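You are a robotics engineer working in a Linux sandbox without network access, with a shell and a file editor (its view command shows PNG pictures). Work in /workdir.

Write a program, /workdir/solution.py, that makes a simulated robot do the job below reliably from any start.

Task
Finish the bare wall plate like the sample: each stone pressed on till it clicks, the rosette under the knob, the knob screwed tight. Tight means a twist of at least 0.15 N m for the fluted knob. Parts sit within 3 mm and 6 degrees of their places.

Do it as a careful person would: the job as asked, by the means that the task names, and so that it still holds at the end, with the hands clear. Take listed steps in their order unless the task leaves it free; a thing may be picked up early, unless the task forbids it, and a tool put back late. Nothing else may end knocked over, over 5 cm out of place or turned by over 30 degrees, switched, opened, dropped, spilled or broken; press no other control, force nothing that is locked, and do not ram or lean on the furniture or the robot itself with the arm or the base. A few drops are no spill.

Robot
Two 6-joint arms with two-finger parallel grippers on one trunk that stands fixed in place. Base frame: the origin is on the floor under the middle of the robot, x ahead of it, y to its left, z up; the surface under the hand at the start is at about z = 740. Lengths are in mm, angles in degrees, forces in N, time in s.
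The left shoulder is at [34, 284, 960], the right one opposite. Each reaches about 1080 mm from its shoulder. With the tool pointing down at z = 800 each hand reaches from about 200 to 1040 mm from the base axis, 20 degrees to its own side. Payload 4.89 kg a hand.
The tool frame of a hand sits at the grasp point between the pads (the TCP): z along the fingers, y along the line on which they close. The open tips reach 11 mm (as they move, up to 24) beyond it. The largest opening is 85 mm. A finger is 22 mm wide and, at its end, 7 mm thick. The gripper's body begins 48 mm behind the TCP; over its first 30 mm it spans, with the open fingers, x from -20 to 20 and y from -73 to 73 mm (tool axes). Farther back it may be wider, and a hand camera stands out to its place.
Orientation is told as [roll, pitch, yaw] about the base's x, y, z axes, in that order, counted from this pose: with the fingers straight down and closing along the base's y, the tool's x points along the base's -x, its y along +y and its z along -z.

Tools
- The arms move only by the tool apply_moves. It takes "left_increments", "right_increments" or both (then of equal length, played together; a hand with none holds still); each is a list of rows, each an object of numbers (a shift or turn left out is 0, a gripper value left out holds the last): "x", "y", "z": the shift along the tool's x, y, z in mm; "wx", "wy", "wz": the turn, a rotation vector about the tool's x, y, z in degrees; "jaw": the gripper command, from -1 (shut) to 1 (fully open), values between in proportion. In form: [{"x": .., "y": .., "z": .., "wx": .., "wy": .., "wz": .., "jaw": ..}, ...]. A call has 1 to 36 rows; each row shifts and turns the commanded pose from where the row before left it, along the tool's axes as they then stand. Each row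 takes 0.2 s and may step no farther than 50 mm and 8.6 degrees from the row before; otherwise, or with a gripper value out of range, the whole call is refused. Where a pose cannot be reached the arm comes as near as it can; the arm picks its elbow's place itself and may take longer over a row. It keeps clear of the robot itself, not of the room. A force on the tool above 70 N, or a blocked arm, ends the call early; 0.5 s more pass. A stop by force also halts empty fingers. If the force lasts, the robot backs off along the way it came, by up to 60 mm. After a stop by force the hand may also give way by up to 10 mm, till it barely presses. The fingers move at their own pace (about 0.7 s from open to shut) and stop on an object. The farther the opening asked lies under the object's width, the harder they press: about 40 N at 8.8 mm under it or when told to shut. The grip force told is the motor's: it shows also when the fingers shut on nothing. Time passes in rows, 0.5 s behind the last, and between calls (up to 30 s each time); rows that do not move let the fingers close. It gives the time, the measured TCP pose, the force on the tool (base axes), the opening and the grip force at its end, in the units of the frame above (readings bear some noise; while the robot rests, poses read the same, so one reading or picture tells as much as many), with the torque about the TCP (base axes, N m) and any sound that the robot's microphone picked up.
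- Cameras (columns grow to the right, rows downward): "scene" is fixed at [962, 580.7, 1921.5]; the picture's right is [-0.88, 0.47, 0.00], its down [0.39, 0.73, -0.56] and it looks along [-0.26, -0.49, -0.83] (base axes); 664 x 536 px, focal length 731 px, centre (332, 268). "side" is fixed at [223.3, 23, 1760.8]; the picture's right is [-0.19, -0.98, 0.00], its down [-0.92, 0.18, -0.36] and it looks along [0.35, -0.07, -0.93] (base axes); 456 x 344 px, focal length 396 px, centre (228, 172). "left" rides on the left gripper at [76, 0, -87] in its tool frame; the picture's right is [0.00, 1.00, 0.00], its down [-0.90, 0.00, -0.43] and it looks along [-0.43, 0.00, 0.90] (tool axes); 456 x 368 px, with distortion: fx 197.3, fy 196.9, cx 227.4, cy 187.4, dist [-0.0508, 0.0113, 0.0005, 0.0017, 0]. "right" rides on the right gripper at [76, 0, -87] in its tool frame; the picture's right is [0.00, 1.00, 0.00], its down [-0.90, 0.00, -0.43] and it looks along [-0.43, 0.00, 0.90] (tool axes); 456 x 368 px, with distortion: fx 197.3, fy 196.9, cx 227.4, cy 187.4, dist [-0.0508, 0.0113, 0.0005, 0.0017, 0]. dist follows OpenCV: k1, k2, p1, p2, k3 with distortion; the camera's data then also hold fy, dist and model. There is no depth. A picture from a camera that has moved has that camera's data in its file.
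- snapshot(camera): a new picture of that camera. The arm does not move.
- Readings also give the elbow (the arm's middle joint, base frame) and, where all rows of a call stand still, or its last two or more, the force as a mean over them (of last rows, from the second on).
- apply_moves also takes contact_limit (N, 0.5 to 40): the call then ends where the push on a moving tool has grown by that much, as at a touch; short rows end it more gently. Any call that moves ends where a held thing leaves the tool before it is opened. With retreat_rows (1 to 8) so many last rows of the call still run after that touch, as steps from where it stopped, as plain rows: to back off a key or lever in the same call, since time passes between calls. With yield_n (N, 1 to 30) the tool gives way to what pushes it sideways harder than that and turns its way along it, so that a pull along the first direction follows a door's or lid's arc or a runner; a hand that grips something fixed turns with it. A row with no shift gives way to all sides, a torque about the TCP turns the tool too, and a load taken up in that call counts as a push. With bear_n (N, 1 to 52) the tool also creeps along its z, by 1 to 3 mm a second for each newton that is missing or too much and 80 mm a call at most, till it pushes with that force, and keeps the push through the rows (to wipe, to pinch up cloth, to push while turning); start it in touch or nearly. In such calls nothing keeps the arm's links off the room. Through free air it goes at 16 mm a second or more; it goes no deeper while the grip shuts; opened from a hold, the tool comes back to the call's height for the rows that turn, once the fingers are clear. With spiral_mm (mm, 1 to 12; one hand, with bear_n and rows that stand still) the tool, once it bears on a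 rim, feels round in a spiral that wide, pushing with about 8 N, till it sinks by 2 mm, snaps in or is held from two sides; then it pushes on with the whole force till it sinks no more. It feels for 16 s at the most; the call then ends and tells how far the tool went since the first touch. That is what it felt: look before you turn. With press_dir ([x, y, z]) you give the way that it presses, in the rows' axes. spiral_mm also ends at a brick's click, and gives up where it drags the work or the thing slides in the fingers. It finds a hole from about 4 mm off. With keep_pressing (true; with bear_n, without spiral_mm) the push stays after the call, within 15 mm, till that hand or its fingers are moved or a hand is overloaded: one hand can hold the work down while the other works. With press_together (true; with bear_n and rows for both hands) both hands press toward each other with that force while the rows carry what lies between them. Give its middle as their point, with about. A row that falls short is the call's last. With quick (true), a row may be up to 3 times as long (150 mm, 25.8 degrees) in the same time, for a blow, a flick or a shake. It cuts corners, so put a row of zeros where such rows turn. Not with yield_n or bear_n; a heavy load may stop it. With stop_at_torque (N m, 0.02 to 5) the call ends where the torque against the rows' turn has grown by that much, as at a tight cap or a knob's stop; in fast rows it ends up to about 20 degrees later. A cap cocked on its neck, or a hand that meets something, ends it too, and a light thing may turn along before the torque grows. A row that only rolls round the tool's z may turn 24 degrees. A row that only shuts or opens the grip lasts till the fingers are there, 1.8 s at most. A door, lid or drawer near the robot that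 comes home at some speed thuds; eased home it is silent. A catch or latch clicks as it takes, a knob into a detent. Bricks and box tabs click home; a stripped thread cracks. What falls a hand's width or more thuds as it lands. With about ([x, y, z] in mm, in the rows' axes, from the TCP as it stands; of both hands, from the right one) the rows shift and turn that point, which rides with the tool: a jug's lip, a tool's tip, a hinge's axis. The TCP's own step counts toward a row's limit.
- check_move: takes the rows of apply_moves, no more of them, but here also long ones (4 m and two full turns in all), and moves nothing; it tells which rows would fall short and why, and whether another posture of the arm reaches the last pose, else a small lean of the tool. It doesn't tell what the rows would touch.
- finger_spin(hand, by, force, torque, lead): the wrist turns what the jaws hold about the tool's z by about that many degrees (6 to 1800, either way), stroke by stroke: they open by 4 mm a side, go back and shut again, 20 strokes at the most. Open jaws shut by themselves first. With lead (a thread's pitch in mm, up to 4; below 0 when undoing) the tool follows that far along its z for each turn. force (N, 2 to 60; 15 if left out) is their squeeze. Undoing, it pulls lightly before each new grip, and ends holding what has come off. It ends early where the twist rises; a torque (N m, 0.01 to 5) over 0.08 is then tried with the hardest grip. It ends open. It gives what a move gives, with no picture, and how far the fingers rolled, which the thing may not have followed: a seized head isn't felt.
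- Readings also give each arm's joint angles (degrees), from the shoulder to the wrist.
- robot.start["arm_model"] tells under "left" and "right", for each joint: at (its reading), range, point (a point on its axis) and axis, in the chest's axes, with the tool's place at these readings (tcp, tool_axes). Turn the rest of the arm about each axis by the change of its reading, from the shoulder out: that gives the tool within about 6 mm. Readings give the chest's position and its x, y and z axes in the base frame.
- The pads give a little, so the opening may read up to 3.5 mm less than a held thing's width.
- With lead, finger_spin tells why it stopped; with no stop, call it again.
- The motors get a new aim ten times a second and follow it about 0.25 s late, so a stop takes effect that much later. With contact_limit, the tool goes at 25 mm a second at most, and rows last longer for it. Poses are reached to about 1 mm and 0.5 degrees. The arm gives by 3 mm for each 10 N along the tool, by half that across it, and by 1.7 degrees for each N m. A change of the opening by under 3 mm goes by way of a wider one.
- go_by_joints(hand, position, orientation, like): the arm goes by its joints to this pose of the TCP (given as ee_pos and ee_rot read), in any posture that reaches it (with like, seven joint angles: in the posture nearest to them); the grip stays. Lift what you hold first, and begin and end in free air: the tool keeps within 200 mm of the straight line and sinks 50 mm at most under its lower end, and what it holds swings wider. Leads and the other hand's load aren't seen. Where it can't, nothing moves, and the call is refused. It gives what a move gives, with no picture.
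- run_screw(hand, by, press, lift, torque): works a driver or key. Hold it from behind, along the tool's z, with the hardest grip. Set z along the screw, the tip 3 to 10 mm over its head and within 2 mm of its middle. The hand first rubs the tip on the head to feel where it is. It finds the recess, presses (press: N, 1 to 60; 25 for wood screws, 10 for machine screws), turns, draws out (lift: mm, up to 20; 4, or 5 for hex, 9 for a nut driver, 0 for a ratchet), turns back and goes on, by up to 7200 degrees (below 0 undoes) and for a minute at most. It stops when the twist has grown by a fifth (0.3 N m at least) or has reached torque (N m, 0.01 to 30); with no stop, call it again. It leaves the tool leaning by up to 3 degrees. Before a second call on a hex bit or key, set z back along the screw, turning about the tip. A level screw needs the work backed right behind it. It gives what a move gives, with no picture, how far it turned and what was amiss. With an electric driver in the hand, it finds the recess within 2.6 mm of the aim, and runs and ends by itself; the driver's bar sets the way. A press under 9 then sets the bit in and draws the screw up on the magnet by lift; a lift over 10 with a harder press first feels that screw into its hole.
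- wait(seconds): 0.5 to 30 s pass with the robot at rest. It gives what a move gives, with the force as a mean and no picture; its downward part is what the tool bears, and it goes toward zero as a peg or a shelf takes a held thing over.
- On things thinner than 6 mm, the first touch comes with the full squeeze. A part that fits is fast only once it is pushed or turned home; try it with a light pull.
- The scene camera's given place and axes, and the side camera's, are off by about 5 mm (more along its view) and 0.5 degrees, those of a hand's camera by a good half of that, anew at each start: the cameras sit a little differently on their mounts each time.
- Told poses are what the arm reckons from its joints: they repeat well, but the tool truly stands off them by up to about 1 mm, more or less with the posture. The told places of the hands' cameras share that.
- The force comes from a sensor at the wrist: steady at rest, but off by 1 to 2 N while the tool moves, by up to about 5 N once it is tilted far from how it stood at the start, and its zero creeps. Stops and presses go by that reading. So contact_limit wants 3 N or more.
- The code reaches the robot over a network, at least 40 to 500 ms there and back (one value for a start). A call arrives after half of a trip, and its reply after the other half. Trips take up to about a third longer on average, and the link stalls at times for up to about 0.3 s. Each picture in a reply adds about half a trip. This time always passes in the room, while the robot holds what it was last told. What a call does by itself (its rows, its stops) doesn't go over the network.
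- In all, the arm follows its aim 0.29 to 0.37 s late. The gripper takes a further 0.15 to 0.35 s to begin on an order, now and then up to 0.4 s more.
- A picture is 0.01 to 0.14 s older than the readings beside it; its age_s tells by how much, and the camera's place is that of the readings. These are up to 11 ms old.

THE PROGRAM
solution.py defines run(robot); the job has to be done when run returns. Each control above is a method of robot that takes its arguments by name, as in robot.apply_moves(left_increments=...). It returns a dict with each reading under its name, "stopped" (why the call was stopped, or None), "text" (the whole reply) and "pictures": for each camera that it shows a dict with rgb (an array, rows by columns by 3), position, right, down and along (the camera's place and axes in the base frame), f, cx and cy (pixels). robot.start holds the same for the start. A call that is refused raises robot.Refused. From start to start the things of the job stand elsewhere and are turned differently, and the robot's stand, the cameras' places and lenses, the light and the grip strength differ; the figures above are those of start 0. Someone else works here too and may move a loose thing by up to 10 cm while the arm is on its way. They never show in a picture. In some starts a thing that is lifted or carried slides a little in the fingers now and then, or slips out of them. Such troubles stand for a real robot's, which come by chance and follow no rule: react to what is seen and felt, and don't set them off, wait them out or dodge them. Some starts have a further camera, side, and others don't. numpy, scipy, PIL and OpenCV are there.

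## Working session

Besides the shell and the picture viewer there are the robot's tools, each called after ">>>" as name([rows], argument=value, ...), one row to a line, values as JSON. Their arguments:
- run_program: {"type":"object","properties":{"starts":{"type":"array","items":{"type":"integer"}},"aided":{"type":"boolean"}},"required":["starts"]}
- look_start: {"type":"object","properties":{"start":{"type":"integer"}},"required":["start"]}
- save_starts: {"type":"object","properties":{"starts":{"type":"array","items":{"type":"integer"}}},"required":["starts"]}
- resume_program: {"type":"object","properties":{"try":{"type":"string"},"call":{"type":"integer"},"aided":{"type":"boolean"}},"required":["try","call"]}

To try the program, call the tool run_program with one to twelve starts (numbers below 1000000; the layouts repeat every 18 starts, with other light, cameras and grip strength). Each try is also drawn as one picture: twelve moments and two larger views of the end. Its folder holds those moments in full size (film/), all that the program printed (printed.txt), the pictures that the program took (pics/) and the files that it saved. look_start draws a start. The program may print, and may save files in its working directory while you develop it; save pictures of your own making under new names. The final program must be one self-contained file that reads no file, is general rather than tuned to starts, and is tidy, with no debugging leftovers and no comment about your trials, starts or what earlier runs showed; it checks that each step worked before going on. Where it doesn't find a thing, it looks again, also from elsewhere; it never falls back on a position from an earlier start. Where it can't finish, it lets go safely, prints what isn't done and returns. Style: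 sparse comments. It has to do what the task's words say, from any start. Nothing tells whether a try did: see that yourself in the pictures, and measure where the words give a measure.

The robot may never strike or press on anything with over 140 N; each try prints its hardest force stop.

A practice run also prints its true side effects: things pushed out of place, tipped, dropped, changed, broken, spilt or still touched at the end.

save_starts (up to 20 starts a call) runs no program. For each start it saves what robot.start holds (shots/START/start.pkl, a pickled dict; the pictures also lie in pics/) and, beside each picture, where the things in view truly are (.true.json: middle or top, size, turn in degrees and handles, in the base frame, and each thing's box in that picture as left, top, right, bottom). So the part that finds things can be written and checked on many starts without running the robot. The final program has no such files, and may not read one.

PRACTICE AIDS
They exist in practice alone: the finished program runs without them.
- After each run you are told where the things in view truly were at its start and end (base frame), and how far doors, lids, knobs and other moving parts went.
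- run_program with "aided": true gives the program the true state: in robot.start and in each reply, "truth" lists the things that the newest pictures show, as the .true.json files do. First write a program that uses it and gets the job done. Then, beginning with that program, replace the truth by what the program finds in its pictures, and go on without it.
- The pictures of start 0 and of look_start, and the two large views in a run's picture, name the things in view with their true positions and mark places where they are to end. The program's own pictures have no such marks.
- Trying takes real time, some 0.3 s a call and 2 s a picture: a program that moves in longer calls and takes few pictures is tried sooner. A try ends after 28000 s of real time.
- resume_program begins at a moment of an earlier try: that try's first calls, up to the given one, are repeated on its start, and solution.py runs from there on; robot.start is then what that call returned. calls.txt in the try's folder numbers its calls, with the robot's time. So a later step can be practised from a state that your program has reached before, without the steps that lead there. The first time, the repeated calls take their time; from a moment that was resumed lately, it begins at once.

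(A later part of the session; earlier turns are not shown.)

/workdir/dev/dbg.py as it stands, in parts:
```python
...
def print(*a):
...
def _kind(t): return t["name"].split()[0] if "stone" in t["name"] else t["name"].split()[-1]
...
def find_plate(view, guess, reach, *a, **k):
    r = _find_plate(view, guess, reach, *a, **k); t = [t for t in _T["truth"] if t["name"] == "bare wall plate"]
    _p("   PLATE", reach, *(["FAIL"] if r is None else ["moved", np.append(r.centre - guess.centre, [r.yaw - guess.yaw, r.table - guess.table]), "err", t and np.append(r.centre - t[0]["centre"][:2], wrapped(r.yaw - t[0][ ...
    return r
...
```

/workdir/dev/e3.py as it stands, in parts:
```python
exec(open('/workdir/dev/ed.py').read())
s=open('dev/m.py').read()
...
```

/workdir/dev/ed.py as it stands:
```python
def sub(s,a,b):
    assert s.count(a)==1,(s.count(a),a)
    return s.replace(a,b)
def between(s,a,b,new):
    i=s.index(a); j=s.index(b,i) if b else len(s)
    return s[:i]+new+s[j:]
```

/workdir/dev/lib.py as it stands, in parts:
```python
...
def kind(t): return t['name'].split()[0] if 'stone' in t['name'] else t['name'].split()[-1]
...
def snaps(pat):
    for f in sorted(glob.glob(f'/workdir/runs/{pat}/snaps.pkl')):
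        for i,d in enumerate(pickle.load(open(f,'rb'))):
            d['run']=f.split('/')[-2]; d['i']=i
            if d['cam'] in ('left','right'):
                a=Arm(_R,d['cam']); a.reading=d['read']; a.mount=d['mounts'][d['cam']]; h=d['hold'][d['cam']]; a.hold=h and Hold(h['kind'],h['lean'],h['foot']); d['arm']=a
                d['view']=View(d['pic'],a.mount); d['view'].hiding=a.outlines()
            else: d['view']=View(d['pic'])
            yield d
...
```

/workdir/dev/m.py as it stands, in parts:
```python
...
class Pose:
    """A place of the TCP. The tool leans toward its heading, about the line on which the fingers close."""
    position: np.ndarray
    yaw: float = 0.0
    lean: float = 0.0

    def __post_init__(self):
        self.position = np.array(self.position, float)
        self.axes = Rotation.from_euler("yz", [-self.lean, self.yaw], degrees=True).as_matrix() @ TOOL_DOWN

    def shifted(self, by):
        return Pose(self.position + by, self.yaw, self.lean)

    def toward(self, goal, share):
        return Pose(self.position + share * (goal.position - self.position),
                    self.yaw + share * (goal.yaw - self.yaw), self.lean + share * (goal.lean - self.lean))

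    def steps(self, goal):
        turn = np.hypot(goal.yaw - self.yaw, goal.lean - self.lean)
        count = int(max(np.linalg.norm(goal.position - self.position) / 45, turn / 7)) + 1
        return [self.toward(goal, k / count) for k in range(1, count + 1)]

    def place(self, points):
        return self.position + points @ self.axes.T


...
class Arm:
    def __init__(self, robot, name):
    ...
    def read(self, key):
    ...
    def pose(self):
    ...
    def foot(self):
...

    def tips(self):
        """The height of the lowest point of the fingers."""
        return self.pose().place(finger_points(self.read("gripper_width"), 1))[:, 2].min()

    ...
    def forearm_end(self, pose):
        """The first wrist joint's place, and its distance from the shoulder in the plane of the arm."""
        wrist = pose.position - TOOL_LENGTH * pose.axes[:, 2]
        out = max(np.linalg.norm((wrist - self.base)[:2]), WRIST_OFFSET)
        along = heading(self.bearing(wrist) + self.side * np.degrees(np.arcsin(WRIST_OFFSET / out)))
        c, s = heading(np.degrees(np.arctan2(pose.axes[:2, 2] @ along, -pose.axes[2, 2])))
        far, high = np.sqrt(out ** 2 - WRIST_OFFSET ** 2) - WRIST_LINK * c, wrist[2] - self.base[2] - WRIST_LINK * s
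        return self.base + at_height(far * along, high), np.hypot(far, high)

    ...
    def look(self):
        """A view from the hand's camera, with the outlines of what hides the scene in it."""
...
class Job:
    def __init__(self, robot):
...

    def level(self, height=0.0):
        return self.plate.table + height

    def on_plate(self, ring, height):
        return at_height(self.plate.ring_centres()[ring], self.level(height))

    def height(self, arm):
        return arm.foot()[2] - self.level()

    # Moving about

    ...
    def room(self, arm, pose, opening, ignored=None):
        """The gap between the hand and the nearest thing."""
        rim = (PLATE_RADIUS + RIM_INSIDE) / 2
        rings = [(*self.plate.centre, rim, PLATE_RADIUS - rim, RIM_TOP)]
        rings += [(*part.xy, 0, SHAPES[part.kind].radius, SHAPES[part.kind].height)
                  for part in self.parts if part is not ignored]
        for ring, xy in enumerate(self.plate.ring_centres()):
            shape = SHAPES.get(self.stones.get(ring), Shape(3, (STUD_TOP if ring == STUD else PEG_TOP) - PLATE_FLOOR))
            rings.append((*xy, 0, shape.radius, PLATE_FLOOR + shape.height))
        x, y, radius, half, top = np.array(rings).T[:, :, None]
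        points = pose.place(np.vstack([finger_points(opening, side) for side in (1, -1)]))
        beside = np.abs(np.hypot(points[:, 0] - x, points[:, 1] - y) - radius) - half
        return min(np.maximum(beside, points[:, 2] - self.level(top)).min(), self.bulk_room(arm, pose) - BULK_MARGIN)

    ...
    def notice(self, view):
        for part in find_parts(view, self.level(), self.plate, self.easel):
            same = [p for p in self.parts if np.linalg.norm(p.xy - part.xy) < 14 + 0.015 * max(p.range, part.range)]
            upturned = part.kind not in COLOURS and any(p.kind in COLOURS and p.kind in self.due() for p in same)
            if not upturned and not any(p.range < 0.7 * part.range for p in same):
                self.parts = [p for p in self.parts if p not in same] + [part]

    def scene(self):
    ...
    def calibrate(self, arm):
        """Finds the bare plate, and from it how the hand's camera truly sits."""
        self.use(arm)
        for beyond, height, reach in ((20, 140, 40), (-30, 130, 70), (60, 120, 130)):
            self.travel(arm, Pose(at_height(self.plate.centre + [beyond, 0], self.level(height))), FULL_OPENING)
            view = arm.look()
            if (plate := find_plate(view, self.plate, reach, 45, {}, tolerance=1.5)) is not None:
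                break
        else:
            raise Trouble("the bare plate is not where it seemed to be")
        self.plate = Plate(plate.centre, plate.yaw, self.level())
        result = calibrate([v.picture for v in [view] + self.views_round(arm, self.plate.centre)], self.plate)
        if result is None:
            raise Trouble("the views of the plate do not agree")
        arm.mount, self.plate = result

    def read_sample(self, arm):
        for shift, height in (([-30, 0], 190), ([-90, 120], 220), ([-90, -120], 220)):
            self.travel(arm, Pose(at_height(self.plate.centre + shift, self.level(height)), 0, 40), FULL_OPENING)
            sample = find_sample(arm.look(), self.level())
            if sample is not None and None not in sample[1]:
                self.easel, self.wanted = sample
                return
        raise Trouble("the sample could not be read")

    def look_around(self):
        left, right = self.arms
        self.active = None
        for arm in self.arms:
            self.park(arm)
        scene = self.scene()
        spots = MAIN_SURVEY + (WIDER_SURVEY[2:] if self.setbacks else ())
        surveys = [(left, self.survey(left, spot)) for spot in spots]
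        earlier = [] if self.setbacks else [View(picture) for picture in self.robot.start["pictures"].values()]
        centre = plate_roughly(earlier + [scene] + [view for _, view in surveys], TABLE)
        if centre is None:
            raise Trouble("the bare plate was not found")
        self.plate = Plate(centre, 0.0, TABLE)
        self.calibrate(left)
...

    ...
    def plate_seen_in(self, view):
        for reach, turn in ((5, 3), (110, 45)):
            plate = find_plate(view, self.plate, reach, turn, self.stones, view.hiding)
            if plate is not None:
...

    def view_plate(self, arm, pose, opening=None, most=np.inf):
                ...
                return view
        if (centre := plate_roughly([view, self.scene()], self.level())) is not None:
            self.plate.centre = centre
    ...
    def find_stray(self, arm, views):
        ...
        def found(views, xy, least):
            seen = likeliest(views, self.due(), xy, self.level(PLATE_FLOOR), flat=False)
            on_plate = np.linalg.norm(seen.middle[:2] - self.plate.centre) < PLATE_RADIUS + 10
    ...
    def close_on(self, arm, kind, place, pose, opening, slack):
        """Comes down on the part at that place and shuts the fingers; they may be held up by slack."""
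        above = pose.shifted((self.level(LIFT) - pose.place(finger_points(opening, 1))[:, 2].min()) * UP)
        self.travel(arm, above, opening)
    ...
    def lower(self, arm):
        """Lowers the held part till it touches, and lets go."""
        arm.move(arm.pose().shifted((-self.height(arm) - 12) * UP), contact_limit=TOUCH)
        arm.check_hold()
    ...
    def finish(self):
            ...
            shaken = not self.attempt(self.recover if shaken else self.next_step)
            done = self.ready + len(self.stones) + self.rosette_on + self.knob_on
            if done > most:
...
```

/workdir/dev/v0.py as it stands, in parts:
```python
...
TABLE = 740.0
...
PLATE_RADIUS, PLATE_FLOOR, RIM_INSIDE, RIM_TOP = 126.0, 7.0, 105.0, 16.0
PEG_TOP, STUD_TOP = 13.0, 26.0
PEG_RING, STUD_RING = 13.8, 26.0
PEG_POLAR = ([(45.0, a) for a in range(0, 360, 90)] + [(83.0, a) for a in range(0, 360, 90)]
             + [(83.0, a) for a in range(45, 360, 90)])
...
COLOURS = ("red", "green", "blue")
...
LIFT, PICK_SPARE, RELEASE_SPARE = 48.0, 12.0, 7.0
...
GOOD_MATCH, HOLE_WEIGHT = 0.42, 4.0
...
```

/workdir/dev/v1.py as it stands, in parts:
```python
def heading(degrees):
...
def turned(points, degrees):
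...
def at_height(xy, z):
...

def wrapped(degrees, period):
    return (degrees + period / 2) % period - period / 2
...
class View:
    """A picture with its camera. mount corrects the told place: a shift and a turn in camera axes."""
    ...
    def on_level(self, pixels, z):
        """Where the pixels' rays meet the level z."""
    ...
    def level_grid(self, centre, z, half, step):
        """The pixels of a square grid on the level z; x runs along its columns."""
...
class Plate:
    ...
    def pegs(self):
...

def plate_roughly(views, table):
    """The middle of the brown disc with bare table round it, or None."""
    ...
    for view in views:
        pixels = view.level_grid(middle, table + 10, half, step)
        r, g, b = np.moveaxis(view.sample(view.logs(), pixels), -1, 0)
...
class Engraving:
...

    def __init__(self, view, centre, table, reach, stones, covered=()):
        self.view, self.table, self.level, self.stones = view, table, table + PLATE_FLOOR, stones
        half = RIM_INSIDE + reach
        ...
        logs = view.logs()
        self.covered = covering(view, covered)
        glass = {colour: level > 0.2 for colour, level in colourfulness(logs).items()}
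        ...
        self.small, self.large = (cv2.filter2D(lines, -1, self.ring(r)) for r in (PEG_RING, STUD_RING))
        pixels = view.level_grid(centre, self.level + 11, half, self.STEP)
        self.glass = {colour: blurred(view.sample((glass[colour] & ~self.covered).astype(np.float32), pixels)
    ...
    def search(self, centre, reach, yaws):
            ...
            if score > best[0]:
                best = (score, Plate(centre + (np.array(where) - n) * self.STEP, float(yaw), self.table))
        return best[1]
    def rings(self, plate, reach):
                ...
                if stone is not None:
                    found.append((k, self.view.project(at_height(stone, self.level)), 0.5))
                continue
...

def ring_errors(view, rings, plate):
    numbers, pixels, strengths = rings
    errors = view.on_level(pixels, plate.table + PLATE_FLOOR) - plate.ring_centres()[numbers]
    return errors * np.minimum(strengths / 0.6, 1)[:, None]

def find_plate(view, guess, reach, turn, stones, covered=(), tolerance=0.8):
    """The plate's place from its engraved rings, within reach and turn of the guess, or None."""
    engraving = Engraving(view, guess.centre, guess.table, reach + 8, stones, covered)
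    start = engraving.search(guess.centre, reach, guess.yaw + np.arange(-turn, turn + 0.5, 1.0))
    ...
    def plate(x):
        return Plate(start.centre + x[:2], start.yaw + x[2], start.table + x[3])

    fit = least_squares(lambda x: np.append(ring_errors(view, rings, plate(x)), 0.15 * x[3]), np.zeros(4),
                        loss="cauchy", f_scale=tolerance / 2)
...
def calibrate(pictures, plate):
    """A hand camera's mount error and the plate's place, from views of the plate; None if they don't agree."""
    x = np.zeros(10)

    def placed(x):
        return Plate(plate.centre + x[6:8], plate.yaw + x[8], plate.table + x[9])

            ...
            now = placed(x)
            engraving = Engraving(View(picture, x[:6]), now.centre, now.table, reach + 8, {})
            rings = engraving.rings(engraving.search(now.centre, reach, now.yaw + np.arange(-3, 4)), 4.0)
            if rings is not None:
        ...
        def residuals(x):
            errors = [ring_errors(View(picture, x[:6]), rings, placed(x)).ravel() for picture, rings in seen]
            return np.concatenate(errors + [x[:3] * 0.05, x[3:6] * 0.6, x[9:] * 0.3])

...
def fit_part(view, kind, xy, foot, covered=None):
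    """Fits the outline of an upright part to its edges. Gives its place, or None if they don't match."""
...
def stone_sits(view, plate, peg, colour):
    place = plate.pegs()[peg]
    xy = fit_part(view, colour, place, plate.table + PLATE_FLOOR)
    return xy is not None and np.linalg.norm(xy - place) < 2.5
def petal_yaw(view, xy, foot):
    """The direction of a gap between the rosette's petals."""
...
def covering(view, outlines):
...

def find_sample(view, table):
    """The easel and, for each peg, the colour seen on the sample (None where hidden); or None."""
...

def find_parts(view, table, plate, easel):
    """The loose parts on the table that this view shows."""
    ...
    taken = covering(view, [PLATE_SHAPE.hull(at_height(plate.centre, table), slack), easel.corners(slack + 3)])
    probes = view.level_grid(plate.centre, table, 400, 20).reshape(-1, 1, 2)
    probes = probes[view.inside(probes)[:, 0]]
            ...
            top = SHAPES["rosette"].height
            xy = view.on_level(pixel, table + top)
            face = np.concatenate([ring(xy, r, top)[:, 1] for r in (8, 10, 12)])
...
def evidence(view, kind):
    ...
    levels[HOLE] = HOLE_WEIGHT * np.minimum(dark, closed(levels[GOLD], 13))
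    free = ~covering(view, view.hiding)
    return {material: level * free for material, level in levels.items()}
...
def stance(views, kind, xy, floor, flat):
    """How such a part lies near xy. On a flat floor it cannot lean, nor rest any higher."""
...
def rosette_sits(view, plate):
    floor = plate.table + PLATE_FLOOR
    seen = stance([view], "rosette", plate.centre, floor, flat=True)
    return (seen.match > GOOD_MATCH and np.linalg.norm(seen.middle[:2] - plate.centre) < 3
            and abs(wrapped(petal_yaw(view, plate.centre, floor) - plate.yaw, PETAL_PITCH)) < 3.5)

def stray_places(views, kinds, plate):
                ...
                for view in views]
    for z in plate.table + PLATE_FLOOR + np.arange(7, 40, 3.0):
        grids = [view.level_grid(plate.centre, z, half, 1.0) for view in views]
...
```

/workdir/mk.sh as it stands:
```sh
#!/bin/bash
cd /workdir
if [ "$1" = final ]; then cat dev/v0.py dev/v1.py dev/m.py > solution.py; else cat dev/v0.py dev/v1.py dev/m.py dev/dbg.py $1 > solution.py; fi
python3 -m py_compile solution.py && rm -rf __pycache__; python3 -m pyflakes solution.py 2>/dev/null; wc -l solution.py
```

```bash
cd /workdir && cp dev/v1.py dev/v1.pre && cp dev/m.py dev/m.pre && cat > dev/e4.py <<'E'
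import re
exec(open('/workdir/dev/ed.py').read())
s=open('dev/v1.pre').read()
s=sub(s,"def wrapped(","def over_table(xy, height=0.0):\n    return at_height(xy, TABLE + height)\n\n\ndef wrapped(")
s=sub(s,"    yaw: float\n    table: float\n","    yaw: float\n")
s=sub(s,"def plate_roughly(views, table):","def plate_roughly(views):")
s=sub(s,"level_grid(middle, table + 10,","level_grid(middle, TABLE + 10,")
s=sub(s,"def __init__(self, view, centre, table, reach, stones, covered=()):\n        self.view, self.table, self.level, self.stones = view, table, table + PLATE_FLOOR, stones","def __init__(self, view, centre, reach, stones):\n        self.view, self.stones = view, stones")
s=s.replace("self.level,","FLOOR,").replace("self.level +","FLOOR +").replace("self.level)","FLOOR)")
s=sub(s,"covering(view, covered)","covering(view, view.hiding)")
s=sub(s,"float(yaw), self.table))","float(yaw)))")
s=sub(s,"def ring_errors(view, rings, plate):","def ring_errors(view, rings, plate, height_error=0.0):")
s=sub(s,"view.on_level(pixels, plate.table + PLATE_FLOOR)","view.on_level(pixels, FLOOR + height_error)")
s=sub(s,"stones, covered=(), tolerance=0.8):","stones, tolerance=0.8):")
s=sub(s,"guess.centre, guess.table, reach + 8, stones, covered)","guess.centre, reach + 8, stones)")
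s=sub(s,"start.yaw + x[2], start.table + x[3])","start.yaw + x[2])")
s=sub(s,"ring_errors(view, rings, plate(x)), 0.15","ring_errors(view, rings, plate(x), x[3]), 0.15")
s=sub(s,"x = np.zeros(10)","x = np.zeros(9)")
s=sub(s,"plate.yaw + x[8], plate.table + x[9])","plate.yaw + x[8])")
s=sub(s,"now.centre, now.table, reach","now.centre, reach")
s=sub(s,", x[3:6] * 0.6, x[9:] * 0.3])",", x[3:6] * 0.6])")
s=sub(s,"colour, place, plate.table + PLATE_FLOOR)","colour, place, FLOOR)")
s=sub(s,"def find_sample(view, table):","def find_sample(view):")
s=sub(s,"def find_parts(view, table, plate, easel):","def find_parts(view, plate, easel):")
s=re.sub(r"at_height\((grid|plate\.centre|xy|xy \+ radius \* heading\(np\.arange\(0, 360, 15\.0\)\)), table \+ (\w+)\)",r"over_table(\1, \2)",s)
s=re.sub(r"at_height\((plate\.centre|xy), table\)",r"over_table(\1)",s)
s=s.replace("centre, table, 400","centre, TABLE, 400").replace("pixel, table +","pixel, TABLE +")
s=sub(s,"    floor = plate.table + PLATE_FLOOR\n    seen = stance([view], \"rosette\", plate.centre, floor, flat=True)\n    return (seen.match > GOOD_MATCH and","    seen = stance([view], \"rosette\", plate.centre, FLOOR, flat=True)\n    return (seen.match > GOOD_MATCH and seen.axis[2] == 1 and")
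s=sub(s,"petal_yaw(view, plate.centre, floor)","petal_yaw(view, plate.centre, FLOOR)")
s=sub(s,"for z in plate.table + PLATE_FLOOR +","for z in FLOOR +")
open('dev/v1.py','w').write(s)
s=open('dev/m.pre').read()
s=sub(s,"    def level(self, height=0.0):\n        return self.plate.table + height\n\n","")
s=sub(s,"    def height(self, arm):\n        return arm.foot()[2] - self.level()\n\n","")
s=sub(s,"    def tips(self):","    def height(self):\n        \"\"\"How high over the table the held part is.\"\"\"\n        return self.foot()[2] - TABLE\n\n    def tips(self):")
s=s.replace("self.height(arm)","arm.height()")
s=s.replace("Plate(plate.centre, plate.yaw, self.level())","plate").replace("Plate(centre, 0.0, TABLE)","Plate(centre, 0.0)")
s=sub(s,"find_parts(view, self.level(), ","find_parts(view, ")
s=sub(s,"find_sample(arm.look(), self.level())","find_sample(arm.look())")
s=sub(s,"for _, view in surveys], TABLE)","for _, view in surveys])")
s=sub(s,"self.scene()], self.level())","self.scene()])")
s=sub(s,"self.stones, view.hiding)","self.stones)")
s=s.replace("self.level(PLATE_FLOOR)","FLOOR")
# at_height(X, self.level(H)) -> over_table(X, H)
out='';i=0
while (j:=s.find("at_height(",i))>=0:
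    k=j+10;d=1
    while d: d+={'(':1,')':-1}.get(s[k],0); k+=1
    inner=s[j+10:k-1]; m=re.fullmatch(r"(.*), self\.level\((.*)\)",inner,re.S)
    if m: out+=s[i:j]+f"over_table({m[1]}{', '+m[2] if m[2] else ''})"; i=k
    else: out+=s[i:j+10]; i=j+10
s=out+s[i:]
s=s.replace("self.level()","TABLE")
s=sub(s,"points[:, 2] - self.level(top))","points[:, 2] - TABLE - top)")
s=re.sub(r"self\.level\((\w+)\)",r"TABLE + \1",s)
open('dev/m.py','w').write(s)
s=open('dev/v0.py').read()
if 'FLOOR = TABLE' not in s:
    s=sub(s,"PEG_TOP, STUD_TOP = 13.0, 26.0\n","PEG_TOP, STUD_TOP = 13.0, 26.0\nFLOOR = TABLE + PLATE_FLOOR\n"); open('dev/v0.py','w').write(s)
s=open('dev/dbg.py').read()
s=s.replace("[r.yaw - guess.yaw, r.table - guess.table]","[r.yaw - guess.yaw]"); open('dev/dbg.py','w').write(s)
s=open('dev/x_stress.py').read()
s=s.replace("self.level(LIFT)","TABLE + LIFT"); s=s[:s.index("_sd = ")] if "_sd = " in s else s; open('dev/x_stress.py','w').write(s)
E
python3 dev/e4.py && ./mk.sh && diff dev/m.pre dev/m.py | grep '^>' ; diff dev/v1.pre dev/v1.py | grep '^>'; grep -n "level\b" dev/m.py
```

```text
1615 solution.py
>     def height(self):
>         """How high over the table the held part is."""
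>         return self.foot()[2] - TABLE
> 
>         return over_table(self.plate.ring_centres()[ring], height)
>         return min(np.maximum(beside, points[:, 2] - TABLE - top).min(), self.bulk_room(arm, pose) - BULK_MARGIN)
>             if (missing := TABLE + height - arm.tips()) > 5:
>         for part in find_parts(view, self.plate, self.easel):
>             pose = Pose(over_table(xy + beyond * heading(yaw + turn), height), yaw + turn, lean)
>             self.travel(arm, Pose(over_table(self.plate.centre + [beyond, 0], height)), FULL_OPENING)
>         self.plate = plate
>             self.travel(arm, Pose(over_table(self.plate.centre + shift, height), 0, 40), FULL_OPENING)
>             sample = find_sample(arm.look())
>         centre = plate_roughly(earlier + [scene] + [view for _, view in surveys])
>         self.plate = Plate(centre, 0.0)
>         seen = likeliest(self.views_round(arm, part.xy), sorted(kinds), part.xy, TABLE, flat=True)
>             plate = find_plate(view, self.plate, reach, turn, self.stones)
>                 self.plate = plate
>             place = over_table(self.plate.centre + shift, height)
>         if (centre := plate_roughly([view, self.scene()])) is not None:
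>             seen = likeliest(views, self.due(), xy, FLOOR, flat=False)
>                 for place, spare in ((over_table(part.xy), PICK_SPARE), (foot, RELEASE_SPARE)):
>                  self.easel.distance(over_table(spots)) - 100]
>         return over_table(spots[cost.argsort()])
>             pose = self.upright_pose(arm, kind, over_table(part.xy), lean, PICK_SPARE, part)[1]
>             seen = stance([view], kind, xy, TABLE, flat=True)
>         xy = fit_part(view, kind, part.xy, TABLE)
>                 self.put_right(seen, TABLE, part)
>         return part, holding(over_table(part.xy), foot_in_hand(kind, lean), pose.yaw, lean)
>         above = pose.shifted((TABLE + LIFT - pose.place(finger_points(opening, 1))[:, 2].min()) * UP)
>         kind, foot = part.kind, over_table(part.xy)
>         arm.move(arm.pose().shifted((-arm.height() - 12) * UP), contact_limit=TOUCH)
>                 middle = over_table(part.xy, SHAPES[part.kind].height / 2)
>                 self.put_right(Stance(part.kind, UP, middle), TABLE, part)
>                 if arm.height() > PLATE_FLOOR + 2:
>             if arm.height() < PLATE_FLOOR + 7:
>             if abs(arm.height() - KNOB_START) < 1.5:
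>             if self.put_right(stray, FLOOR):
> def over_table(xy, height=0.0):
>     return at_height(xy, TABLE + height)
> 
> 
> def plate_roughly(views):
>         pixels = view.level_grid(middle, TABLE + 10, half, step)
>     def __init__(self, view, centre, reach, stones):
>         self.view, self.stones = view, stones
>         pixels = view.level_grid(centre, FLOOR, half, self.STEP)
>         self.covered = covering(view, view.hiding)
>         pixels = view.level_grid(centre, FLOOR + 11, half, self.STEP)
>                 best = (score, Plate(centre + (np.array(where) - n) * self.STEP, float(yaw)))
>                 stone = fit_part(self.view, self.stones[k], place, FLOOR, self.covered)
>                     found.append((k, self.view.project(at_height(stone, FLOOR)), 0.5))
>                 middle = at_height(self.corner + np.array(fine) * self.STEP, FLOOR)
> def ring_errors(view, rings, plate, height_error=0.0):
>     errors = view.on_level(pixels, FLOOR + height_error) - plate.ring_centres()[numbers]
> def find_plate(view, guess, reach, turn, stones, tolerance=0.8):
>     engraving = Engraving(view, guess.centre, reach + 8, stones)
>         return Plate(start.centre + x[:2], start.yaw + x[2])
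>     fit = least_squares(lambda x: np.append(ring_errors(view, rings, plate(x), x[3]), 0.15 * x[3]), np.zeros(4),
>     x = np.zeros(9)
>         return Plate(plate.centre + x[6:8], plate.yaw + x[8])
>             engraving = Engraving(View(picture, x[:6]), now.centre, reach + 8, {})
>             return np.concatenate(errors + [x[:3] * 0.05, x[3:6] * 0.6])
>     xy = fit_part(view, colour, place, FLOOR)
> def find_sample(view):
>     grid = over_table(grid, SAMPLE_HEIGHT)
> def find_parts(view, plate, easel):
>     taken = covering(view, [PLATE_SHAPE.hull(over_table(plate.centre), slack), easel.corners(slack + 3)])
>     probes = view.level_grid(plate.centre, TABLE, 400, 20).reshape(-1, 1, 2)
>         pixels = view.project(over_table(xy + radius * heading(np.arange(0, 360, 15.0)), z))
>             xy = view.on_level(pixel, TABLE + top)
>             large = area > 0.55 * pixel_area(view, swept(ROSETTE_FACE, over_table(xy)))
>         xy = view.on_level(pixel, TABLE + 0.58 * profile[0][0] + 0.42 * shape.height)
>         share = area / max(pixel_area(view, swept(profile, over_table(xy))), 1)
>         whole = view.inside(view.project(swept(profile, over_table(xy)))).all()
>         middle = over_table(xy, 10)
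>     seen = stance([view], "rosette", plate.centre, FLOOR, flat=True)
>     return (seen.match > GOOD_MATCH and seen.axis[2] == 1 and np.linalg.norm(seen.middle[:2] - plate.centre) < 3
>             and abs(wrapped(petal_yaw(view, plate.centre, FLOOR) - plate.yaw, PETAL_PITCH)) < 3.5)
>     for z in FLOOR + np.arange(7, 40, 3.0):
```

```bash
cd /workdir && sed -i "s/            d\['run'\]=f.split/            if d['plate']: d['plate'].pop('table',None)\n            d['run']=f.split/" dev/lib.py && cat > dev/t38.py <<'E'
exec(open('/workdir/dev/lib.py').read())
import multiprocessing as mp
cv2.setNumThreads(1)
def one(run):
    S=list(snaps(run)); M={}; txt=''
    for cam in ('left','right'):
        G=[d for d in S if 'calibrate' in d['who'] and d['cam']==cam][-5:]
        m,pl=calibrate([g['pic'] for g in G],Plate(**G[-1]['plate'])); M[cam]=m
        t=[t for t in G[0]['truth'] if t['name']=='bare wall plate'][0]
        txt+=f" {cam} {m.round(1)} err {(pl.centre-t['centre'][:2]).round(1)}"
    off=[];serr=[];own=[]
    for d in S:
        if 'arm' not in d: continue
        v=View(d['pic'],M[d['cam']]); v.hiding=d['view'].hiding
        if d['who'][-2:]==['set_stone','view_plate']:
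            pl=find_plate(v,Plate(**d['plate']),5,3,d['stones']); peg,c=list(d['stones'].items())[-1]
            xy=pl and fit_part(v,c,pl.pegs()[peg],FLOOR); own.append(9 if xy is None else np.linalg.norm(xy-pl.pegs()[peg]))
        if d['who'][-2:]==['inspect','views_round'] and len(off)<250:
            pl=Plate(**d['plate'])
            for peg,c in d['stones'].items():
                xy=fit_part(v,c,pl.pegs()[peg],FLOOR,covering(v,v.hiding))
                if xy is not None: off.append(np.linalg.norm(xy-pl.pegs()[peg]))
        if d['who'][-1]=='sight':
            p=d['arm'].pose()
            for t in d['truth']:
                if kind(t) in COLOURS and t['tilt']<3 and t['centre'][2]<751 and np.linalg.norm(p.position[:2]-t['centre'][:2])<15:
                    xy=fit_part(v,kind(t),np.array(t['centre'][:2],float),TABLE)
                    if xy is not None: serr.append(turned(xy-t['centre'][:2],-p.yaw))
    return f"{run}{txt}\n   inspect offs 50/90/max {np.percentile(off,[50,90,100]).round(1)} own max {max(own):.1f} sight err {np.mean(serr,0).round(2)} {np.std(serr,0).round(2)}"
with mp.Pool(2) as P:
    for r in P.map(one,[f.split('/')[-1] for f in sorted(glob.glob('/workdir/runs/015*'))]): print(r)
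E
OMP_NUM_THREADS=1 python3 dev/t38.py
```

```text
015_start15 left [ 2.4 -0.3  2.5 -0.2  0.3 -0. ] err [0.5 0.3] right [1.  0.9 3.5 0.1 0.  0.1] err [ 0.5 -0.2]
   inspect offs 50/90/max [0.8 1.4 4.4] own max 0.9 sight err [ 0.55 -0.28] [0.28 0.42]
015_start16 left [ 0.9 -0.8 -4.1 -0.3  0.1  0.2] err [-0.4  0.5] right [ 1.8  0.4 -2.3 -0.1  0.2  0.1] err [-0.6  0.2]
   inspect offs 50/90/max [0.8 1.8 3.7] own max 0.8 sight err [-0.04 -0.1 ] [0.5  0.41]
015_start21 left [ 4.7 -1.   2.9 -0.2  0.   0.2] err [-0.1 -0.6] right [-1.  -1.1  6.9 -0.1 -0.   0. ] err [0.1 0.3]
   inspect offs 50/90/max [0.8 1.6 2.7] own max 0.6 sight err [-0.02 -0.48] [0.32 0.39]
015_start23 left [ 2.  -2.1 -6.7 -0.2  0.1 -0.2] err [0.6 0.9] right [-0.3 -0.6  1.8  0.   0.4  0.2] err [-0.1 -0.3]
   inspect offs 50/90/max [0.7 1.5 2.5] own max 0.8 sight err [0.51 0.13] [0.68 0.63]
015_start25 left [-0.8  0.7  0.8  0.2  0.3 -0.2] err [-0.2 -0.3] right [-0.7 -0.1 -0.3 -0.   0.  -0. ] err [ 0.9 -0.7]
   inspect offs 50/90/max [0.7 1.6 2.8] own max 0.9 sight err [ 0.76 -0.22] [0.55 0.65]
015_start26 left [ 3.8 -1.9  3.8 -0.2 -0.2 -0.1] err [0.  0.3] right [-2.5  0.1 -2.  -0.3  0.4 -0.3] err [-0.3  0.1]
   inspect offs 50/90/max [0.6 1.4 2.7] own max 0.7 sight err [0.09 0.13] [0.39 0.29]
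015_start29 left [ 1.3 -0.5 -4.2 -0.2 -0.   0. ] err [ 0.1 -0.5] right [-2.6  2.  -3.7 -0.1  0.3  0.4] err [ 0.2 -0.4]
   inspect offs 50/90/max [0.9 1.7 2.6] own max 1.0 sight err [ 0.16 -0.17] [0.39 0.31]
015_start31 left [ 0.8 -0.9  2.4  0.   0.6 -0.2] err [0.2 0.2] right [-0.8  1.5  3.4  0.2  0.1 -0.3] err [-0.1  0.2]
   inspect offs 50/90/max [0.9 1.4 3.1] own max 0.9 sight err [0.03 0.08] [0.3  0.41]
```

```bash
cd /workdir && cat > dev/x_stress2.py <<'E'


import random as _random
_rnd = _random.Random(); _st = {"shift": {3, 9, 12}, "flip": {_rnd.choice(COLOURS): 0, "rosette": 0, "knob": 0}, "undo": 1}
_aim, _ident, _spin, _stance2 = Job.aim, Job.identify, Job.spin, stance
def _aim2(self, arm, ring, seat):
    if len(self.stones) in _st["shift"]:
        _st["shift"].discard(len(self.stones)); d = _rnd.uniform(50, 100) * heading(_rnd.uniform(90, 270)); a = _rnd.uniform(-25, 25)
        self.plate = Plate(self.plate.centre + d, self.plate.yaw + a); print("TEST plate belief shifted", d.round(), round(a))
    return _aim(self, arm, ring, seat)
Job.aim = _aim2
def stance(views, kind, xy, floor, flat):
    r = _stance2(views, kind, xy, floor, flat)
    if flat and floor == TABLE and kind in _st["flip"]:
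        t = min([t for t in _T["truth"] if _kind(t) == kind], key=lambda t: np.linalg.norm(t["centre"] - r.middle), default=None)
        if t and np.linalg.norm(t["centre"] - r.middle) < 12:
            _st["flip"][kind] += len(views) > 1
            if t["tilt"] > 120 or _st["flip"][kind] > 3:
                del _st["flip"][kind]; print("TEST flipped", kind, t["tilt"])
            else:
                r.axis = -r.axis
    return r
def _spin2(self, arm, by, torque):
    r = _spin(self, arm, by, torque)
    if by > 0 and _st["undo"]:
        _st["undo"] = 0; print("TEST undo"); arm.reading["stopped"] = "test"
        self.resists_twist = lambda arm: (self.__dict__.pop("resists_twist"), True)[1]
    return r
Job.spin = _spin2
E
./mk.sh dev/x_stress2.py
```

```text
1644 solution.py
```

>>> run_program(starts=[20,22,24,27,28,32], aided=true)

```text
start 20: the program ran to its end; ended at 1540 s after 868 calls; force stops 0; side effects: none; picture: runs/016_start20/film.png
truly, at the start (base frame, mm): bare wall plate middle [653.0, -120.0, 753.0], turned 135.0 degrees; enamel rosette middle [897.0, -10.0, 745.0], turned 166.0 degrees; fluted knob middle [748.0, -403.0, 755.0], turned -31.0 degrees; green stone middle [747.0, 131.0, 749.0], turned -170.0 degrees; green stone middle [872.0, -222.0, 749.0], turned -41.0 degrees; green stone middle [679.0, 179.0, 749.0], turned -179.0 degrees; green stone middle [924.0, -193.0, 749.0], turned -154.0 degrees; red stone middle [609.0, 105.0, 749.0], turned 36.0 degrees; blue stone middle [823.0, 247.0, 749.0], turned 168.0 degrees; red stone middle [559.0, -378.0, 749.0], turned -174.0 degrees; blue stone middle [859.0, 87.0, 749.0], turned 23.0 degrees; red stone middle [819.0, 165.0, 749.0], turned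 52.0 degrees; blue stone middle [919.0, -303.0, 749.0], turned -128.0 degrees; red stone middle [979.0, -300.0, 749.0], turned 35.0 degrees; blue stone middle [571.0, -332.0, 749.0], turned 44.0 degrees
truly, at the end (base frame, mm): bare wall plate middle [652.0, -120.0, 753.0], turned 135.0 degrees; enamel rosette middle [707.0, 95.0, 762.0], turned -134.0 degrees; fluted knob middle [748.0, -403.0, 755.0], turned -31.0 degrees; green stone middle [621.0, -88.0, 756.0], turned -171.0 degrees; green stone middle [684.0, -89.0, 756.0], turned -42.0 degrees; green stone middle [620.0, -152.0, 756.0], turned -168.0 degrees; green stone middle [684.0, -152.0, 756.0], turned -153.0 degrees; red stone middle [594.0, -61.0, 756.0], turned -11.0 degrees; blue stone middle [653.0, -37.0, 756.0], turned 75.0 degrees; red stone middle [594.0, -179.0, 756.0], turned -89.0 degrees; blue stone middle [652.0, -203.0, 756.0], turned -69.0 degrees; red stone middle [711.0, -62.0, 756.0], turned 101.0 degrees; blue stone middle [735.0, -121.0, 756.0], turned -128.0 degrees; red stone middle [711.0, -179.0, 756.0], turned 11.0 degrees; blue stone middle [569.0, -120.0, 756.0], turned 38.0 degrees
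[82] Setback: a red part had fallen over.
[112] Setback: a red part had fallen over.
[142] Setback: a red part had fallen over.
[156] Setback: the blue part is no longer where it was seen.
[193] TEST flipped red 90
[201] Setback: a red part had fallen over.
[220] TEST plate belief shifted [-75. -25.] -5
[309] TEST plate belief shifted [-44.  69.] 12
[368] Setback: a red part had fallen over.
[398] Setback: a red part had fallen over.
[442] Setback: a rosette part had fallen over.
[456] Setback: the rosette part is no longer where it was seen.
[520] Setback: no loose rosette part was seen on the table.
[535] Setback: the rosette part is no longer where it was seen.
[564] TEST flipped rosette 90
[599] Setback: no loose rosette part was seen on the table.
[614] Setback: the rosette part is no longer where it was seen.
[678] Setback: no loose rosette part was seen on the table.
[693] Setback: the rosette part is no longer where it was seen.
[732] TEST flipped knob 0
[745] Setback: the rosette part is no longer where it was seen.
[769] Setback: the rosette part is no longer where it was seen.
[794] Setback: the rosette part is no longer where it was seen.
[809] Setback: the rosette part is no longer where it was seen.
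[842] Setback: the rosette part is no longer where it was seen.
[866] Setback: the rosette part is no longer where it was seen.
[868] Not done: the rosette, the knob.
calls 868 real 1672

start 22: the program ran to its end; ended at 1566 s after 744 calls; force stops 0; side effects: none; picture: runs/016_start22/film.png
truly, at the start (base frame, mm): bare wall plate middle [765.0, -30.0, 753.0], turned -86.0 degrees; enamel rosette middle [712.0, 341.0, 745.0], turned -22.0 degrees; fluted knob middle [837.0, -251.0, 755.0], turned 5.0 degrees; green stone middle [791.0, 173.0, 749.0], turned -31.0 degrees; green stone middle [772.0, -324.0, 749.0], turned 127.0 degrees; green stone middle [858.0, 201.0, 749.0], turned -35.0 degrees; green stone middle [888.0, -221.0, 749.0], turned -97.0 degrees; red stone middle [590.0, 165.0, 749.0], turned -163.0 degrees; blue stone middle [898.0, 270.0, 749.0], turned -85.0 degrees; red stone middle [722.0, -285.0, 749.0], turned 150.0 degrees; blue stone middle [548.0, 294.0, 749.0], turned 162.0 degrees; red stone middle [942.0, 242.0, 749.0], turned 10.0 degrees; blue stone middle [554.0, -191.0, 749.0], turned 78.0 degrees; red stone middle [638.0, -259.0, 749.0], turned 155.0 degrees; blue stone middle [705.0, -218.0, 749.0], turned -6.0 degrees
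truly, at the end (base frame, mm): bare wall plate middle [763.0, -30.0, 753.0], turned -86.0 degrees; enamel rosette middle [763.0, -30.0, 752.0], turned 4.0 degrees; fluted knob middle [764.0, -30.0, 778.0], turned -19.0 degrees; green stone middle [719.0, -34.0, 756.0], turned -24.0 degrees; green stone middle [808.0, -27.0, 756.0], turned 132.0 degrees; green stone middle [760.0, 15.0, 756.0], turned -34.0 degrees; green stone middle [767.0, -75.0, 756.0], turned -106.0 degrees; red stone middle [846.0, -24.0, 756.0], turned -162.0 degrees; blue stone middle [818.0, 33.0, 756.0], turned -33.0 degrees; red stone middle [770.0, -113.0, 756.0], turned -116.0 degrees; blue stone middle [701.0, 24.0, 756.0], turned 123.0 degrees; red stone middle [757.0, 52.0, 756.0], turned -81.0 degrees; blue stone middle [826.0, -85.0, 756.0], turned 39.0 degrees; red stone middle [681.0, -36.0, 756.0], turned 157.0 degrees; blue stone middle [709.0, -93.0, 756.0], turned 40.0 degrees
[52] Setback: a green part had fallen over.
[82] Setback: a green part had fallen over.
[112] Setback: a green part had fallen over.
[148] TEST flipped green 90
[156] Setback: a green part had fallen over.
[204] TEST plate belief shifted [-38.  89.] -2
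[299] TEST plate belief shifted [-39. -84.] -24
[365] Setback: a green part had fallen over.
[395] Setback: a green part had fallen over.
[438] Setback: the rosette part left the fingers.
[468] Setback: a rosette part had fallen over.
[498] Setback: a rosette part had fallen over.
[512] TEST flipped rosette 180
[528] Setback: a rosette part had fallen over.
[558] Setback: a rosette part had fallen over.
[576] TEST plate belief shifted [-53.  35.] -21
[604] Setback: a knob part had fallen over.
[634] Setback: a knob part had fallen over.
[648] TEST flipped knob 180
[664] Setback: a knob part had fallen over.
[694] Setback: a knob part had fallen over.
[726] TEST undo
[744] Not done: tightening the knob.
calls 744 real 1837

start 24: the program ran to its end; ended at 1578 s after 798 calls; force stops 0; side effects: none; picture: runs/016_start24/film.png
truly, at the start (base frame, mm): bare wall plate middle [745.0, 0.0, 753.0], turned -90.0 degrees; enamel rosette middle [791.0, 256.0, 745.0], turned -54.0 degrees; fluted knob middle [836.0, -178.0, 755.0], turned 86.0 degrees; green stone middle [791.0, 363.0, 749.0], turned 178.0 degrees; green stone middle [527.0, -86.0, 749.0], turned -88.0 degrees; green stone middle [691.0, 170.0, 749.0], turned 169.0 degrees; green stone middle [906.0, 54.0, 749.0], turned -174.0 degrees; red stone middle [593.0, 251.0, 749.0], turned -41.0 degrees; blue stone middle [731.0, 199.0, 749.0], turned -15.0 degrees; red stone middle [556.0, 26.0, 749.0], turned 93.0 degrees; blue stone middle [784.0, 166.0, 749.0], turned -155.0 degrees; red stone middle [886.0, 210.0, 749.0], turned -133.0 degrees; blue stone middle [453.0, -234.0, 749.0], turned -80.0 degrees; red stone middle [928.0, -298.0, 749.0], turned -43.0 degrees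; blue stone middle [648.0, -215.0, 749.0], turned 158.0 degrees
truly, at the end (base frame, mm): bare wall plate middle [744.0, 0.0, 753.0], turned -90.0 degrees; enamel rosette middle [744.0, 0.0, 752.0], turned -68.0 degrees; fluted knob middle [744.0, 0.0, 778.0], turned 147.0 degrees; green stone middle [699.0, 0.0, 756.0], turned 179.0 degrees; green stone middle [744.0, -45.0, 756.0], turned -129.0 degrees; green stone middle [744.0, 45.0, 756.0], turned 170.0 degrees; green stone middle [789.0, 0.0, 756.0], turned -175.0 degrees; red stone middle [661.0, 1.0, 756.0], turned -36.0 degrees; blue stone middle [685.0, 59.0, 756.0], turned -57.0 degrees; red stone middle [744.0, -83.0, 756.0], turned -177.0 degrees; blue stone middle [803.0, 59.0, 756.0], turned -117.0 degrees; red stone middle [744.0, 83.0, 756.0], turned 133.0 degrees; blue stone middle [685.0, -58.0, 756.0], turned -37.0 degrees; red stone middle [827.0, 0.0, 756.0], turned -46.0 degrees; blue stone middle [803.0, -58.0, 756.0], turned 121.0 degrees
[52] Setback: a green part had fallen over.
[82] Setback: a green part had fallen over.
[147] TEST plate belief shifted [-9. 58.] 24
[160] Setback: the green part is no longer where it was seen.
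[190] Setback: a green part had fallen over.
[212] TEST flipped green 0
[243] Setback: a green part had fallen over.
[324] TEST plate belief shifted [-34.  50.] -13
[386] Setback: a green part had fallen over.
[416] Setback: a green part had fallen over.
[463] Setback: a rosette part had fallen over.
[496] Setback: a rosette part had fallen over.
[526] Setback: a rosette part had fallen over.
[550] TEST flipped rosette 90
[559] Setback: a rosette part had fallen over.
[577] TEST plate belief shifted [-68.  42.] 10
[607] Setback: a knob part had fallen over.
[637] Setback: a knob part had fallen over.
[651] TEST flipped knob 180
[667] Setback: a knob part had fallen over.
[713] Setback: the knob did not sit on the thread.
[747] Setback: a knob part had fallen over.
[780] TEST undo
[798] Not done: tightening the knob.
calls 798 real 1867

start 27: the program ran to its end; ended at 1943 s after 1099 calls; force stops 0; side effects: none; picture: runs/016_start27/film.png
truly, at the start (base frame, mm): bare wall plate middle [704.0, 3.0, 753.0], turned -87.0 degrees; enamel rosette middle [637.0, 265.0, 745.0], turned 63.0 degrees; fluted knob middle [536.0, -120.0, 755.0], turned -156.0 degrees; green stone middle [579.0, 327.0, 749.0], turned -46.0 degrees; green stone middle [805.0, -210.0, 749.0], turned 36.0 degrees; green stone middle [565.0, 248.0, 749.0], turned 94.0 degrees; green stone middle [866.0, -145.0, 749.0], turned 113.0 degrees; red stone middle [762.0, 253.0, 749.0], turned -45.0 degrees; blue stone middle [882.0, 230.0, 749.0], turned -83.0 degrees; red stone middle [446.0, 64.0, 749.0], turned -77.0 degrees; blue stone middle [503.0, 6.0, 749.0], turned -79.0 degrees; red stone middle [568.0, 186.0, 749.0], turned 154.0 degrees; blue stone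 middle [606.0, -271.0, 749.0], turned -36.0 degrees; red stone middle [684.0, -223.0, 749.0], turned 52.0 degrees; blue stone middle [511.0, -179.0, 749.0], turned -96.0 degrees
truly, at the end (base frame, mm): bare wall plate middle [703.0, 4.0, 753.0], turned -87.0 degrees; enamel rosette middle [702.0, 4.0, 752.0], turned 115.0 degrees; fluted knob middle [703.0, 4.0, 772.0], turned -175.0 degrees; green stone middle [700.0, 49.0, 756.0], turned -43.0 degrees; green stone middle [705.0, -41.0, 756.0], turned 37.0 degrees; green stone middle [658.0, 1.0, 756.0], turned 93.0 degrees; green stone middle [748.0, 6.0, 756.0], turned 74.0 degrees; red stone middle [698.0, 87.0, 756.0], turned -134.0 degrees; blue stone middle [758.0, 66.0, 756.0], turned 30.0 degrees; red stone middle [707.0, -79.0, 756.0], turned 19.0 degrees; blue stone middle [641.0, 59.0, 756.0], turned -113.0 degrees; red stone middle [786.0, 8.0, 756.0], turned 157.0 degrees; blue stone middle [765.0, -52.0, 756.0], turned -26.0 degrees; red stone middle [620.0, -1.0, 756.0], turned 48.0 degrees; blue stone middle [647.0, -58.0, 756.0], turned -52.0 degrees
[23] Setback: the sample could not be read.
[51] Setback: the sample could not be read.
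[144] TEST plate belief shifted [ -6. -95.] -13
[171] Setback: a blue part had fallen over.
[201] Setback: a blue part had fallen over.
[292] Setback: a blue part had fallen over.
[314] TEST flipped blue 0
[345] Setback: a blue part had fallen over.
[363] TEST plate belief shifted [-53. -34.] 0
[426] Setback: a blue part had fallen over.
[456] Setback: a blue part had fallen over.
[498] Setback: the rosette part left the fingers.
[525] Setback: the fingers did not get hold of the rosette part.
[540] Setback: there is no room to grip the rosette part.
[571] Setback: a rosette part had fallen over.
[593] TEST flipped rosette 90
[603] Setback: a rosette part had fallen over.
[621] TEST plate belief shifted [-72.  17.] -22
[649] Setback: a knob part had fallen over.
[679] Setback: a knob part had fallen over.
[708] TEST flipped knob 180
[726] Setback: a knob part had fallen over.
[770] Setback: the knob did not sit on the thread.
[818] Setback: the knob did not sit on the thread.
[867] Setback: the knob did not sit on the thread.
[916] Setback: the knob did not sit on the thread.
[965] Setback: the knob did not sit on the thread.
[1001] Setback: a knob part had fallen over.
[1035] TEST undo
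[1038] Setback: the knob did not run down its thread.
[1099] The plate is finished.
calls 1099 real 2347

start 28: the program ran to its end; ended at 1581 s after 676 calls; force stops 0; side effects: none; picture: runs/016_start28/film.png
truly, at the start (base frame, mm): bare wall plate middle [691.0, -68.0, 753.0], turned -82.0 degrees; enamel rosette middle [470.0, 162.0, 745.0], turned 86.0 degrees; fluted knob middle [756.0, -319.0, 755.0], turned -52.0 degrees; green stone middle [612.0, 313.0, 749.0], turned 72.0 degrees; green stone middle [657.0, -284.0, 749.0], turned -10.0 degrees; green stone middle [471.0, 89.0, 749.0], turned -172.0 degrees; green stone middle [861.0, -117.0, 749.0], turned 90.0 degrees; red stone middle [491.0, -66.0, 749.0], turned 45.0 degrees; blue stone middle [773.0, 167.0, 749.0], turned -67.0 degrees; red stone middle [831.0, -281.0, 749.0], turned 137.0 degrees; blue stone middle [826.0, 155.0, 749.0], turned 178.0 degrees; red stone middle [656.0, 128.0, 749.0], turned -145.0 degrees; blue stone middle [809.0, -236.0, 749.0], turned 93.0 degrees; red stone middle [610.0, -324.0, 749.0], turned -91.0 degrees; blue stone middle [558.0, -277.0, 749.0], turned 153.0 degrees
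truly, at the end (base frame, mm): bare wall plate middle [689.0, -67.0, 753.0], turned -82.0 degrees; enamel rosette middle [689.0, -67.0, 752.0], turned 75.0 degrees; fluted knob middle [689.0, -67.0, 772.0], turned 22.0 degrees; green stone middle [683.0, -22.0, 756.0], turned 71.0 degrees; green stone middle [695.0, -112.0, 756.0], turned -5.0 degrees; green stone middle [644.0, -73.0, 756.0], turned -169.0 degrees; green stone middle [733.0, -61.0, 756.0], turned 90.0 degrees; red stone middle [771.0, -56.0, 756.0], turned 43.0 degrees; blue stone middle [623.0, -17.0, 756.0], turned -109.0 degrees; red stone middle [606.0, -78.0, 756.0], turned -161.0 degrees; blue stone middle [739.0, -1.0, 756.0], turned -134.0 degrees; red stone middle [678.0, 15.0, 756.0], turned 133.0 degrees; blue stone middle [755.0, -117.0, 756.0], turned 58.0 degrees; red stone middle [700.0, -149.0, 756.0], turned -45.0 degrees; blue stone middle [638.0, -133.0, 756.0], turned -159.0 degrees
[96] Setback: a red part had fallen over.
[126] Setback: a red part had fallen over.
[156] Setback: a red part had fallen over.
[178] TEST flipped red 90
[186] Setback: a red part had fallen over.
[204] TEST plate belief shifted [-61.   3.] -15
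[232] Setback: a red part had fallen over.
[279] Setback: a red part had fallen over.
[359] TEST plate belief shifted [-22.  70.] -1
[414] Setback: the rosette part left the fingers.
[441] Setback: the rosette part left the fingers.
[468] Setback: the rosette part left the fingers.
[490] TEST flipped rosette 0
[494] TEST plate belief shifted [-15.  94.] 18
[523] Setback: a knob part had fallen over.
[553] Setback: a knob part had fallen over.
[567] TEST flipped knob 180
[592] TEST undo
[592] Setback: the knob fell off the stud.
[624] Setback: a knob part lay on the plate.
[676] The plate is finished.
calls 676 real 1766

start 32: the program ran to its end; ended at 1757 s after 810 calls; force stops 0; side effects: none; picture: runs/016_start32/film.png
truly, at the start (base frame, mm): bare wall plate middle [789.0, -14.0, 753.0], turned -85.0 degrees; enamel rosette middle [688.0, 361.0, 745.0], turned -172.0 degrees; fluted knob middle [587.0, -102.0, 755.0], turned 140.0 degrees; green stone middle [639.0, 240.0, 749.0], turned 59.0 degrees; green stone middle [941.0, -197.0, 749.0], turned -133.0 degrees; green stone middle [580.0, 1.0, 749.0], turned 173.0 degrees; green stone middle [954.0, -23.0, 749.0], turned 107.0 degrees; red stone middle [776.0, 245.0, 749.0], turned -176.0 degrees; blue stone middle [860.0, 234.0, 749.0], turned 147.0 degrees; red stone middle [934.0, -271.0, 749.0], turned 150.0 degrees; blue stone middle [835.0, 182.0, 749.0], turned -167.0 degrees; red stone middle [590.0, 232.0, 749.0], turned -84.0 degrees; blue stone middle [855.0, -355.0, 749.0], turned 129.0 degrees; red stone middle [646.0, -282.0, 749.0], turned -146.0 degrees; blue stone middle [673.0, -200.0, 749.0], turned 46.0 degrees
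truly, at the end (base frame, mm): bare wall plate middle [789.0, -14.0, 753.0], turned -85.0 degrees; enamel rosette middle [788.0, -14.0, 752.0], turned 139.0 degrees; fluted knob middle [789.0, -14.0, 772.0], turned 22.0 degrees; green stone middle [785.0, 31.0, 756.0], turned 56.0 degrees; green stone middle [792.0, -59.0, 756.0], turned -136.0 degrees; green stone middle [744.0, -18.0, 756.0], turned 168.0 degrees; green stone middle [833.0, -10.0, 756.0], turned 81.0 degrees; red stone middle [782.0, 69.0, 756.0], turned 96.0 degrees; blue stone middle [842.0, 49.0, 756.0], turned -166.0 degrees; red stone middle [871.0, -7.0, 756.0], turned 152.0 degrees; blue stone middle [725.0, 40.0, 756.0], turned 158.0 degrees; red stone middle [706.0, -21.0, 756.0], turned -80.0 degrees; blue stone middle [735.0, -77.0, 756.0], turned -177.0 degrees; red stone middle [795.0, -97.0, 756.0], turned -53.0 degrees; blue stone middle [852.0, -67.0, 756.0], turned 9.0 degrees
[88] TEST plate belief shifted [-61. -25.] -1
[131] Setback: a blue part had fallen over.
[161] Setback: a blue part had fallen over.
[191] Setback: a blue part had fallen over.
[229] TEST flipped blue 90
[237] Setback: a blue part had fallen over.
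[302] TEST plate belief shifted [-46. -46.] -15
[380] Setback: a blue part had fallen over.
[410] Setback: a blue part had fallen over.
[453] Setback: the rosette part left the fingers.
[484] Setback: a rosette part had fallen over.
[508] TEST flipped rosette 90
[516] Setback: a rosette part had fallen over.
[546] Setback: a rosette part had fallen over.
[578] Setback: a rosette part had fallen over.
[596] TEST plate belief shifted [-47.  70.] 6
[623] Setback: a knob part had fallen over.
[653] Setback: a knob part had fallen over.
[667] TEST flipped knob 157
[684] Setback: a knob part had fallen over.
[714] Setback: a knob part had fallen over.
[746] TEST undo
[750] Setback: the knob did not run down its thread.
[810] The plate is finished.
calls 810 real 2053
```

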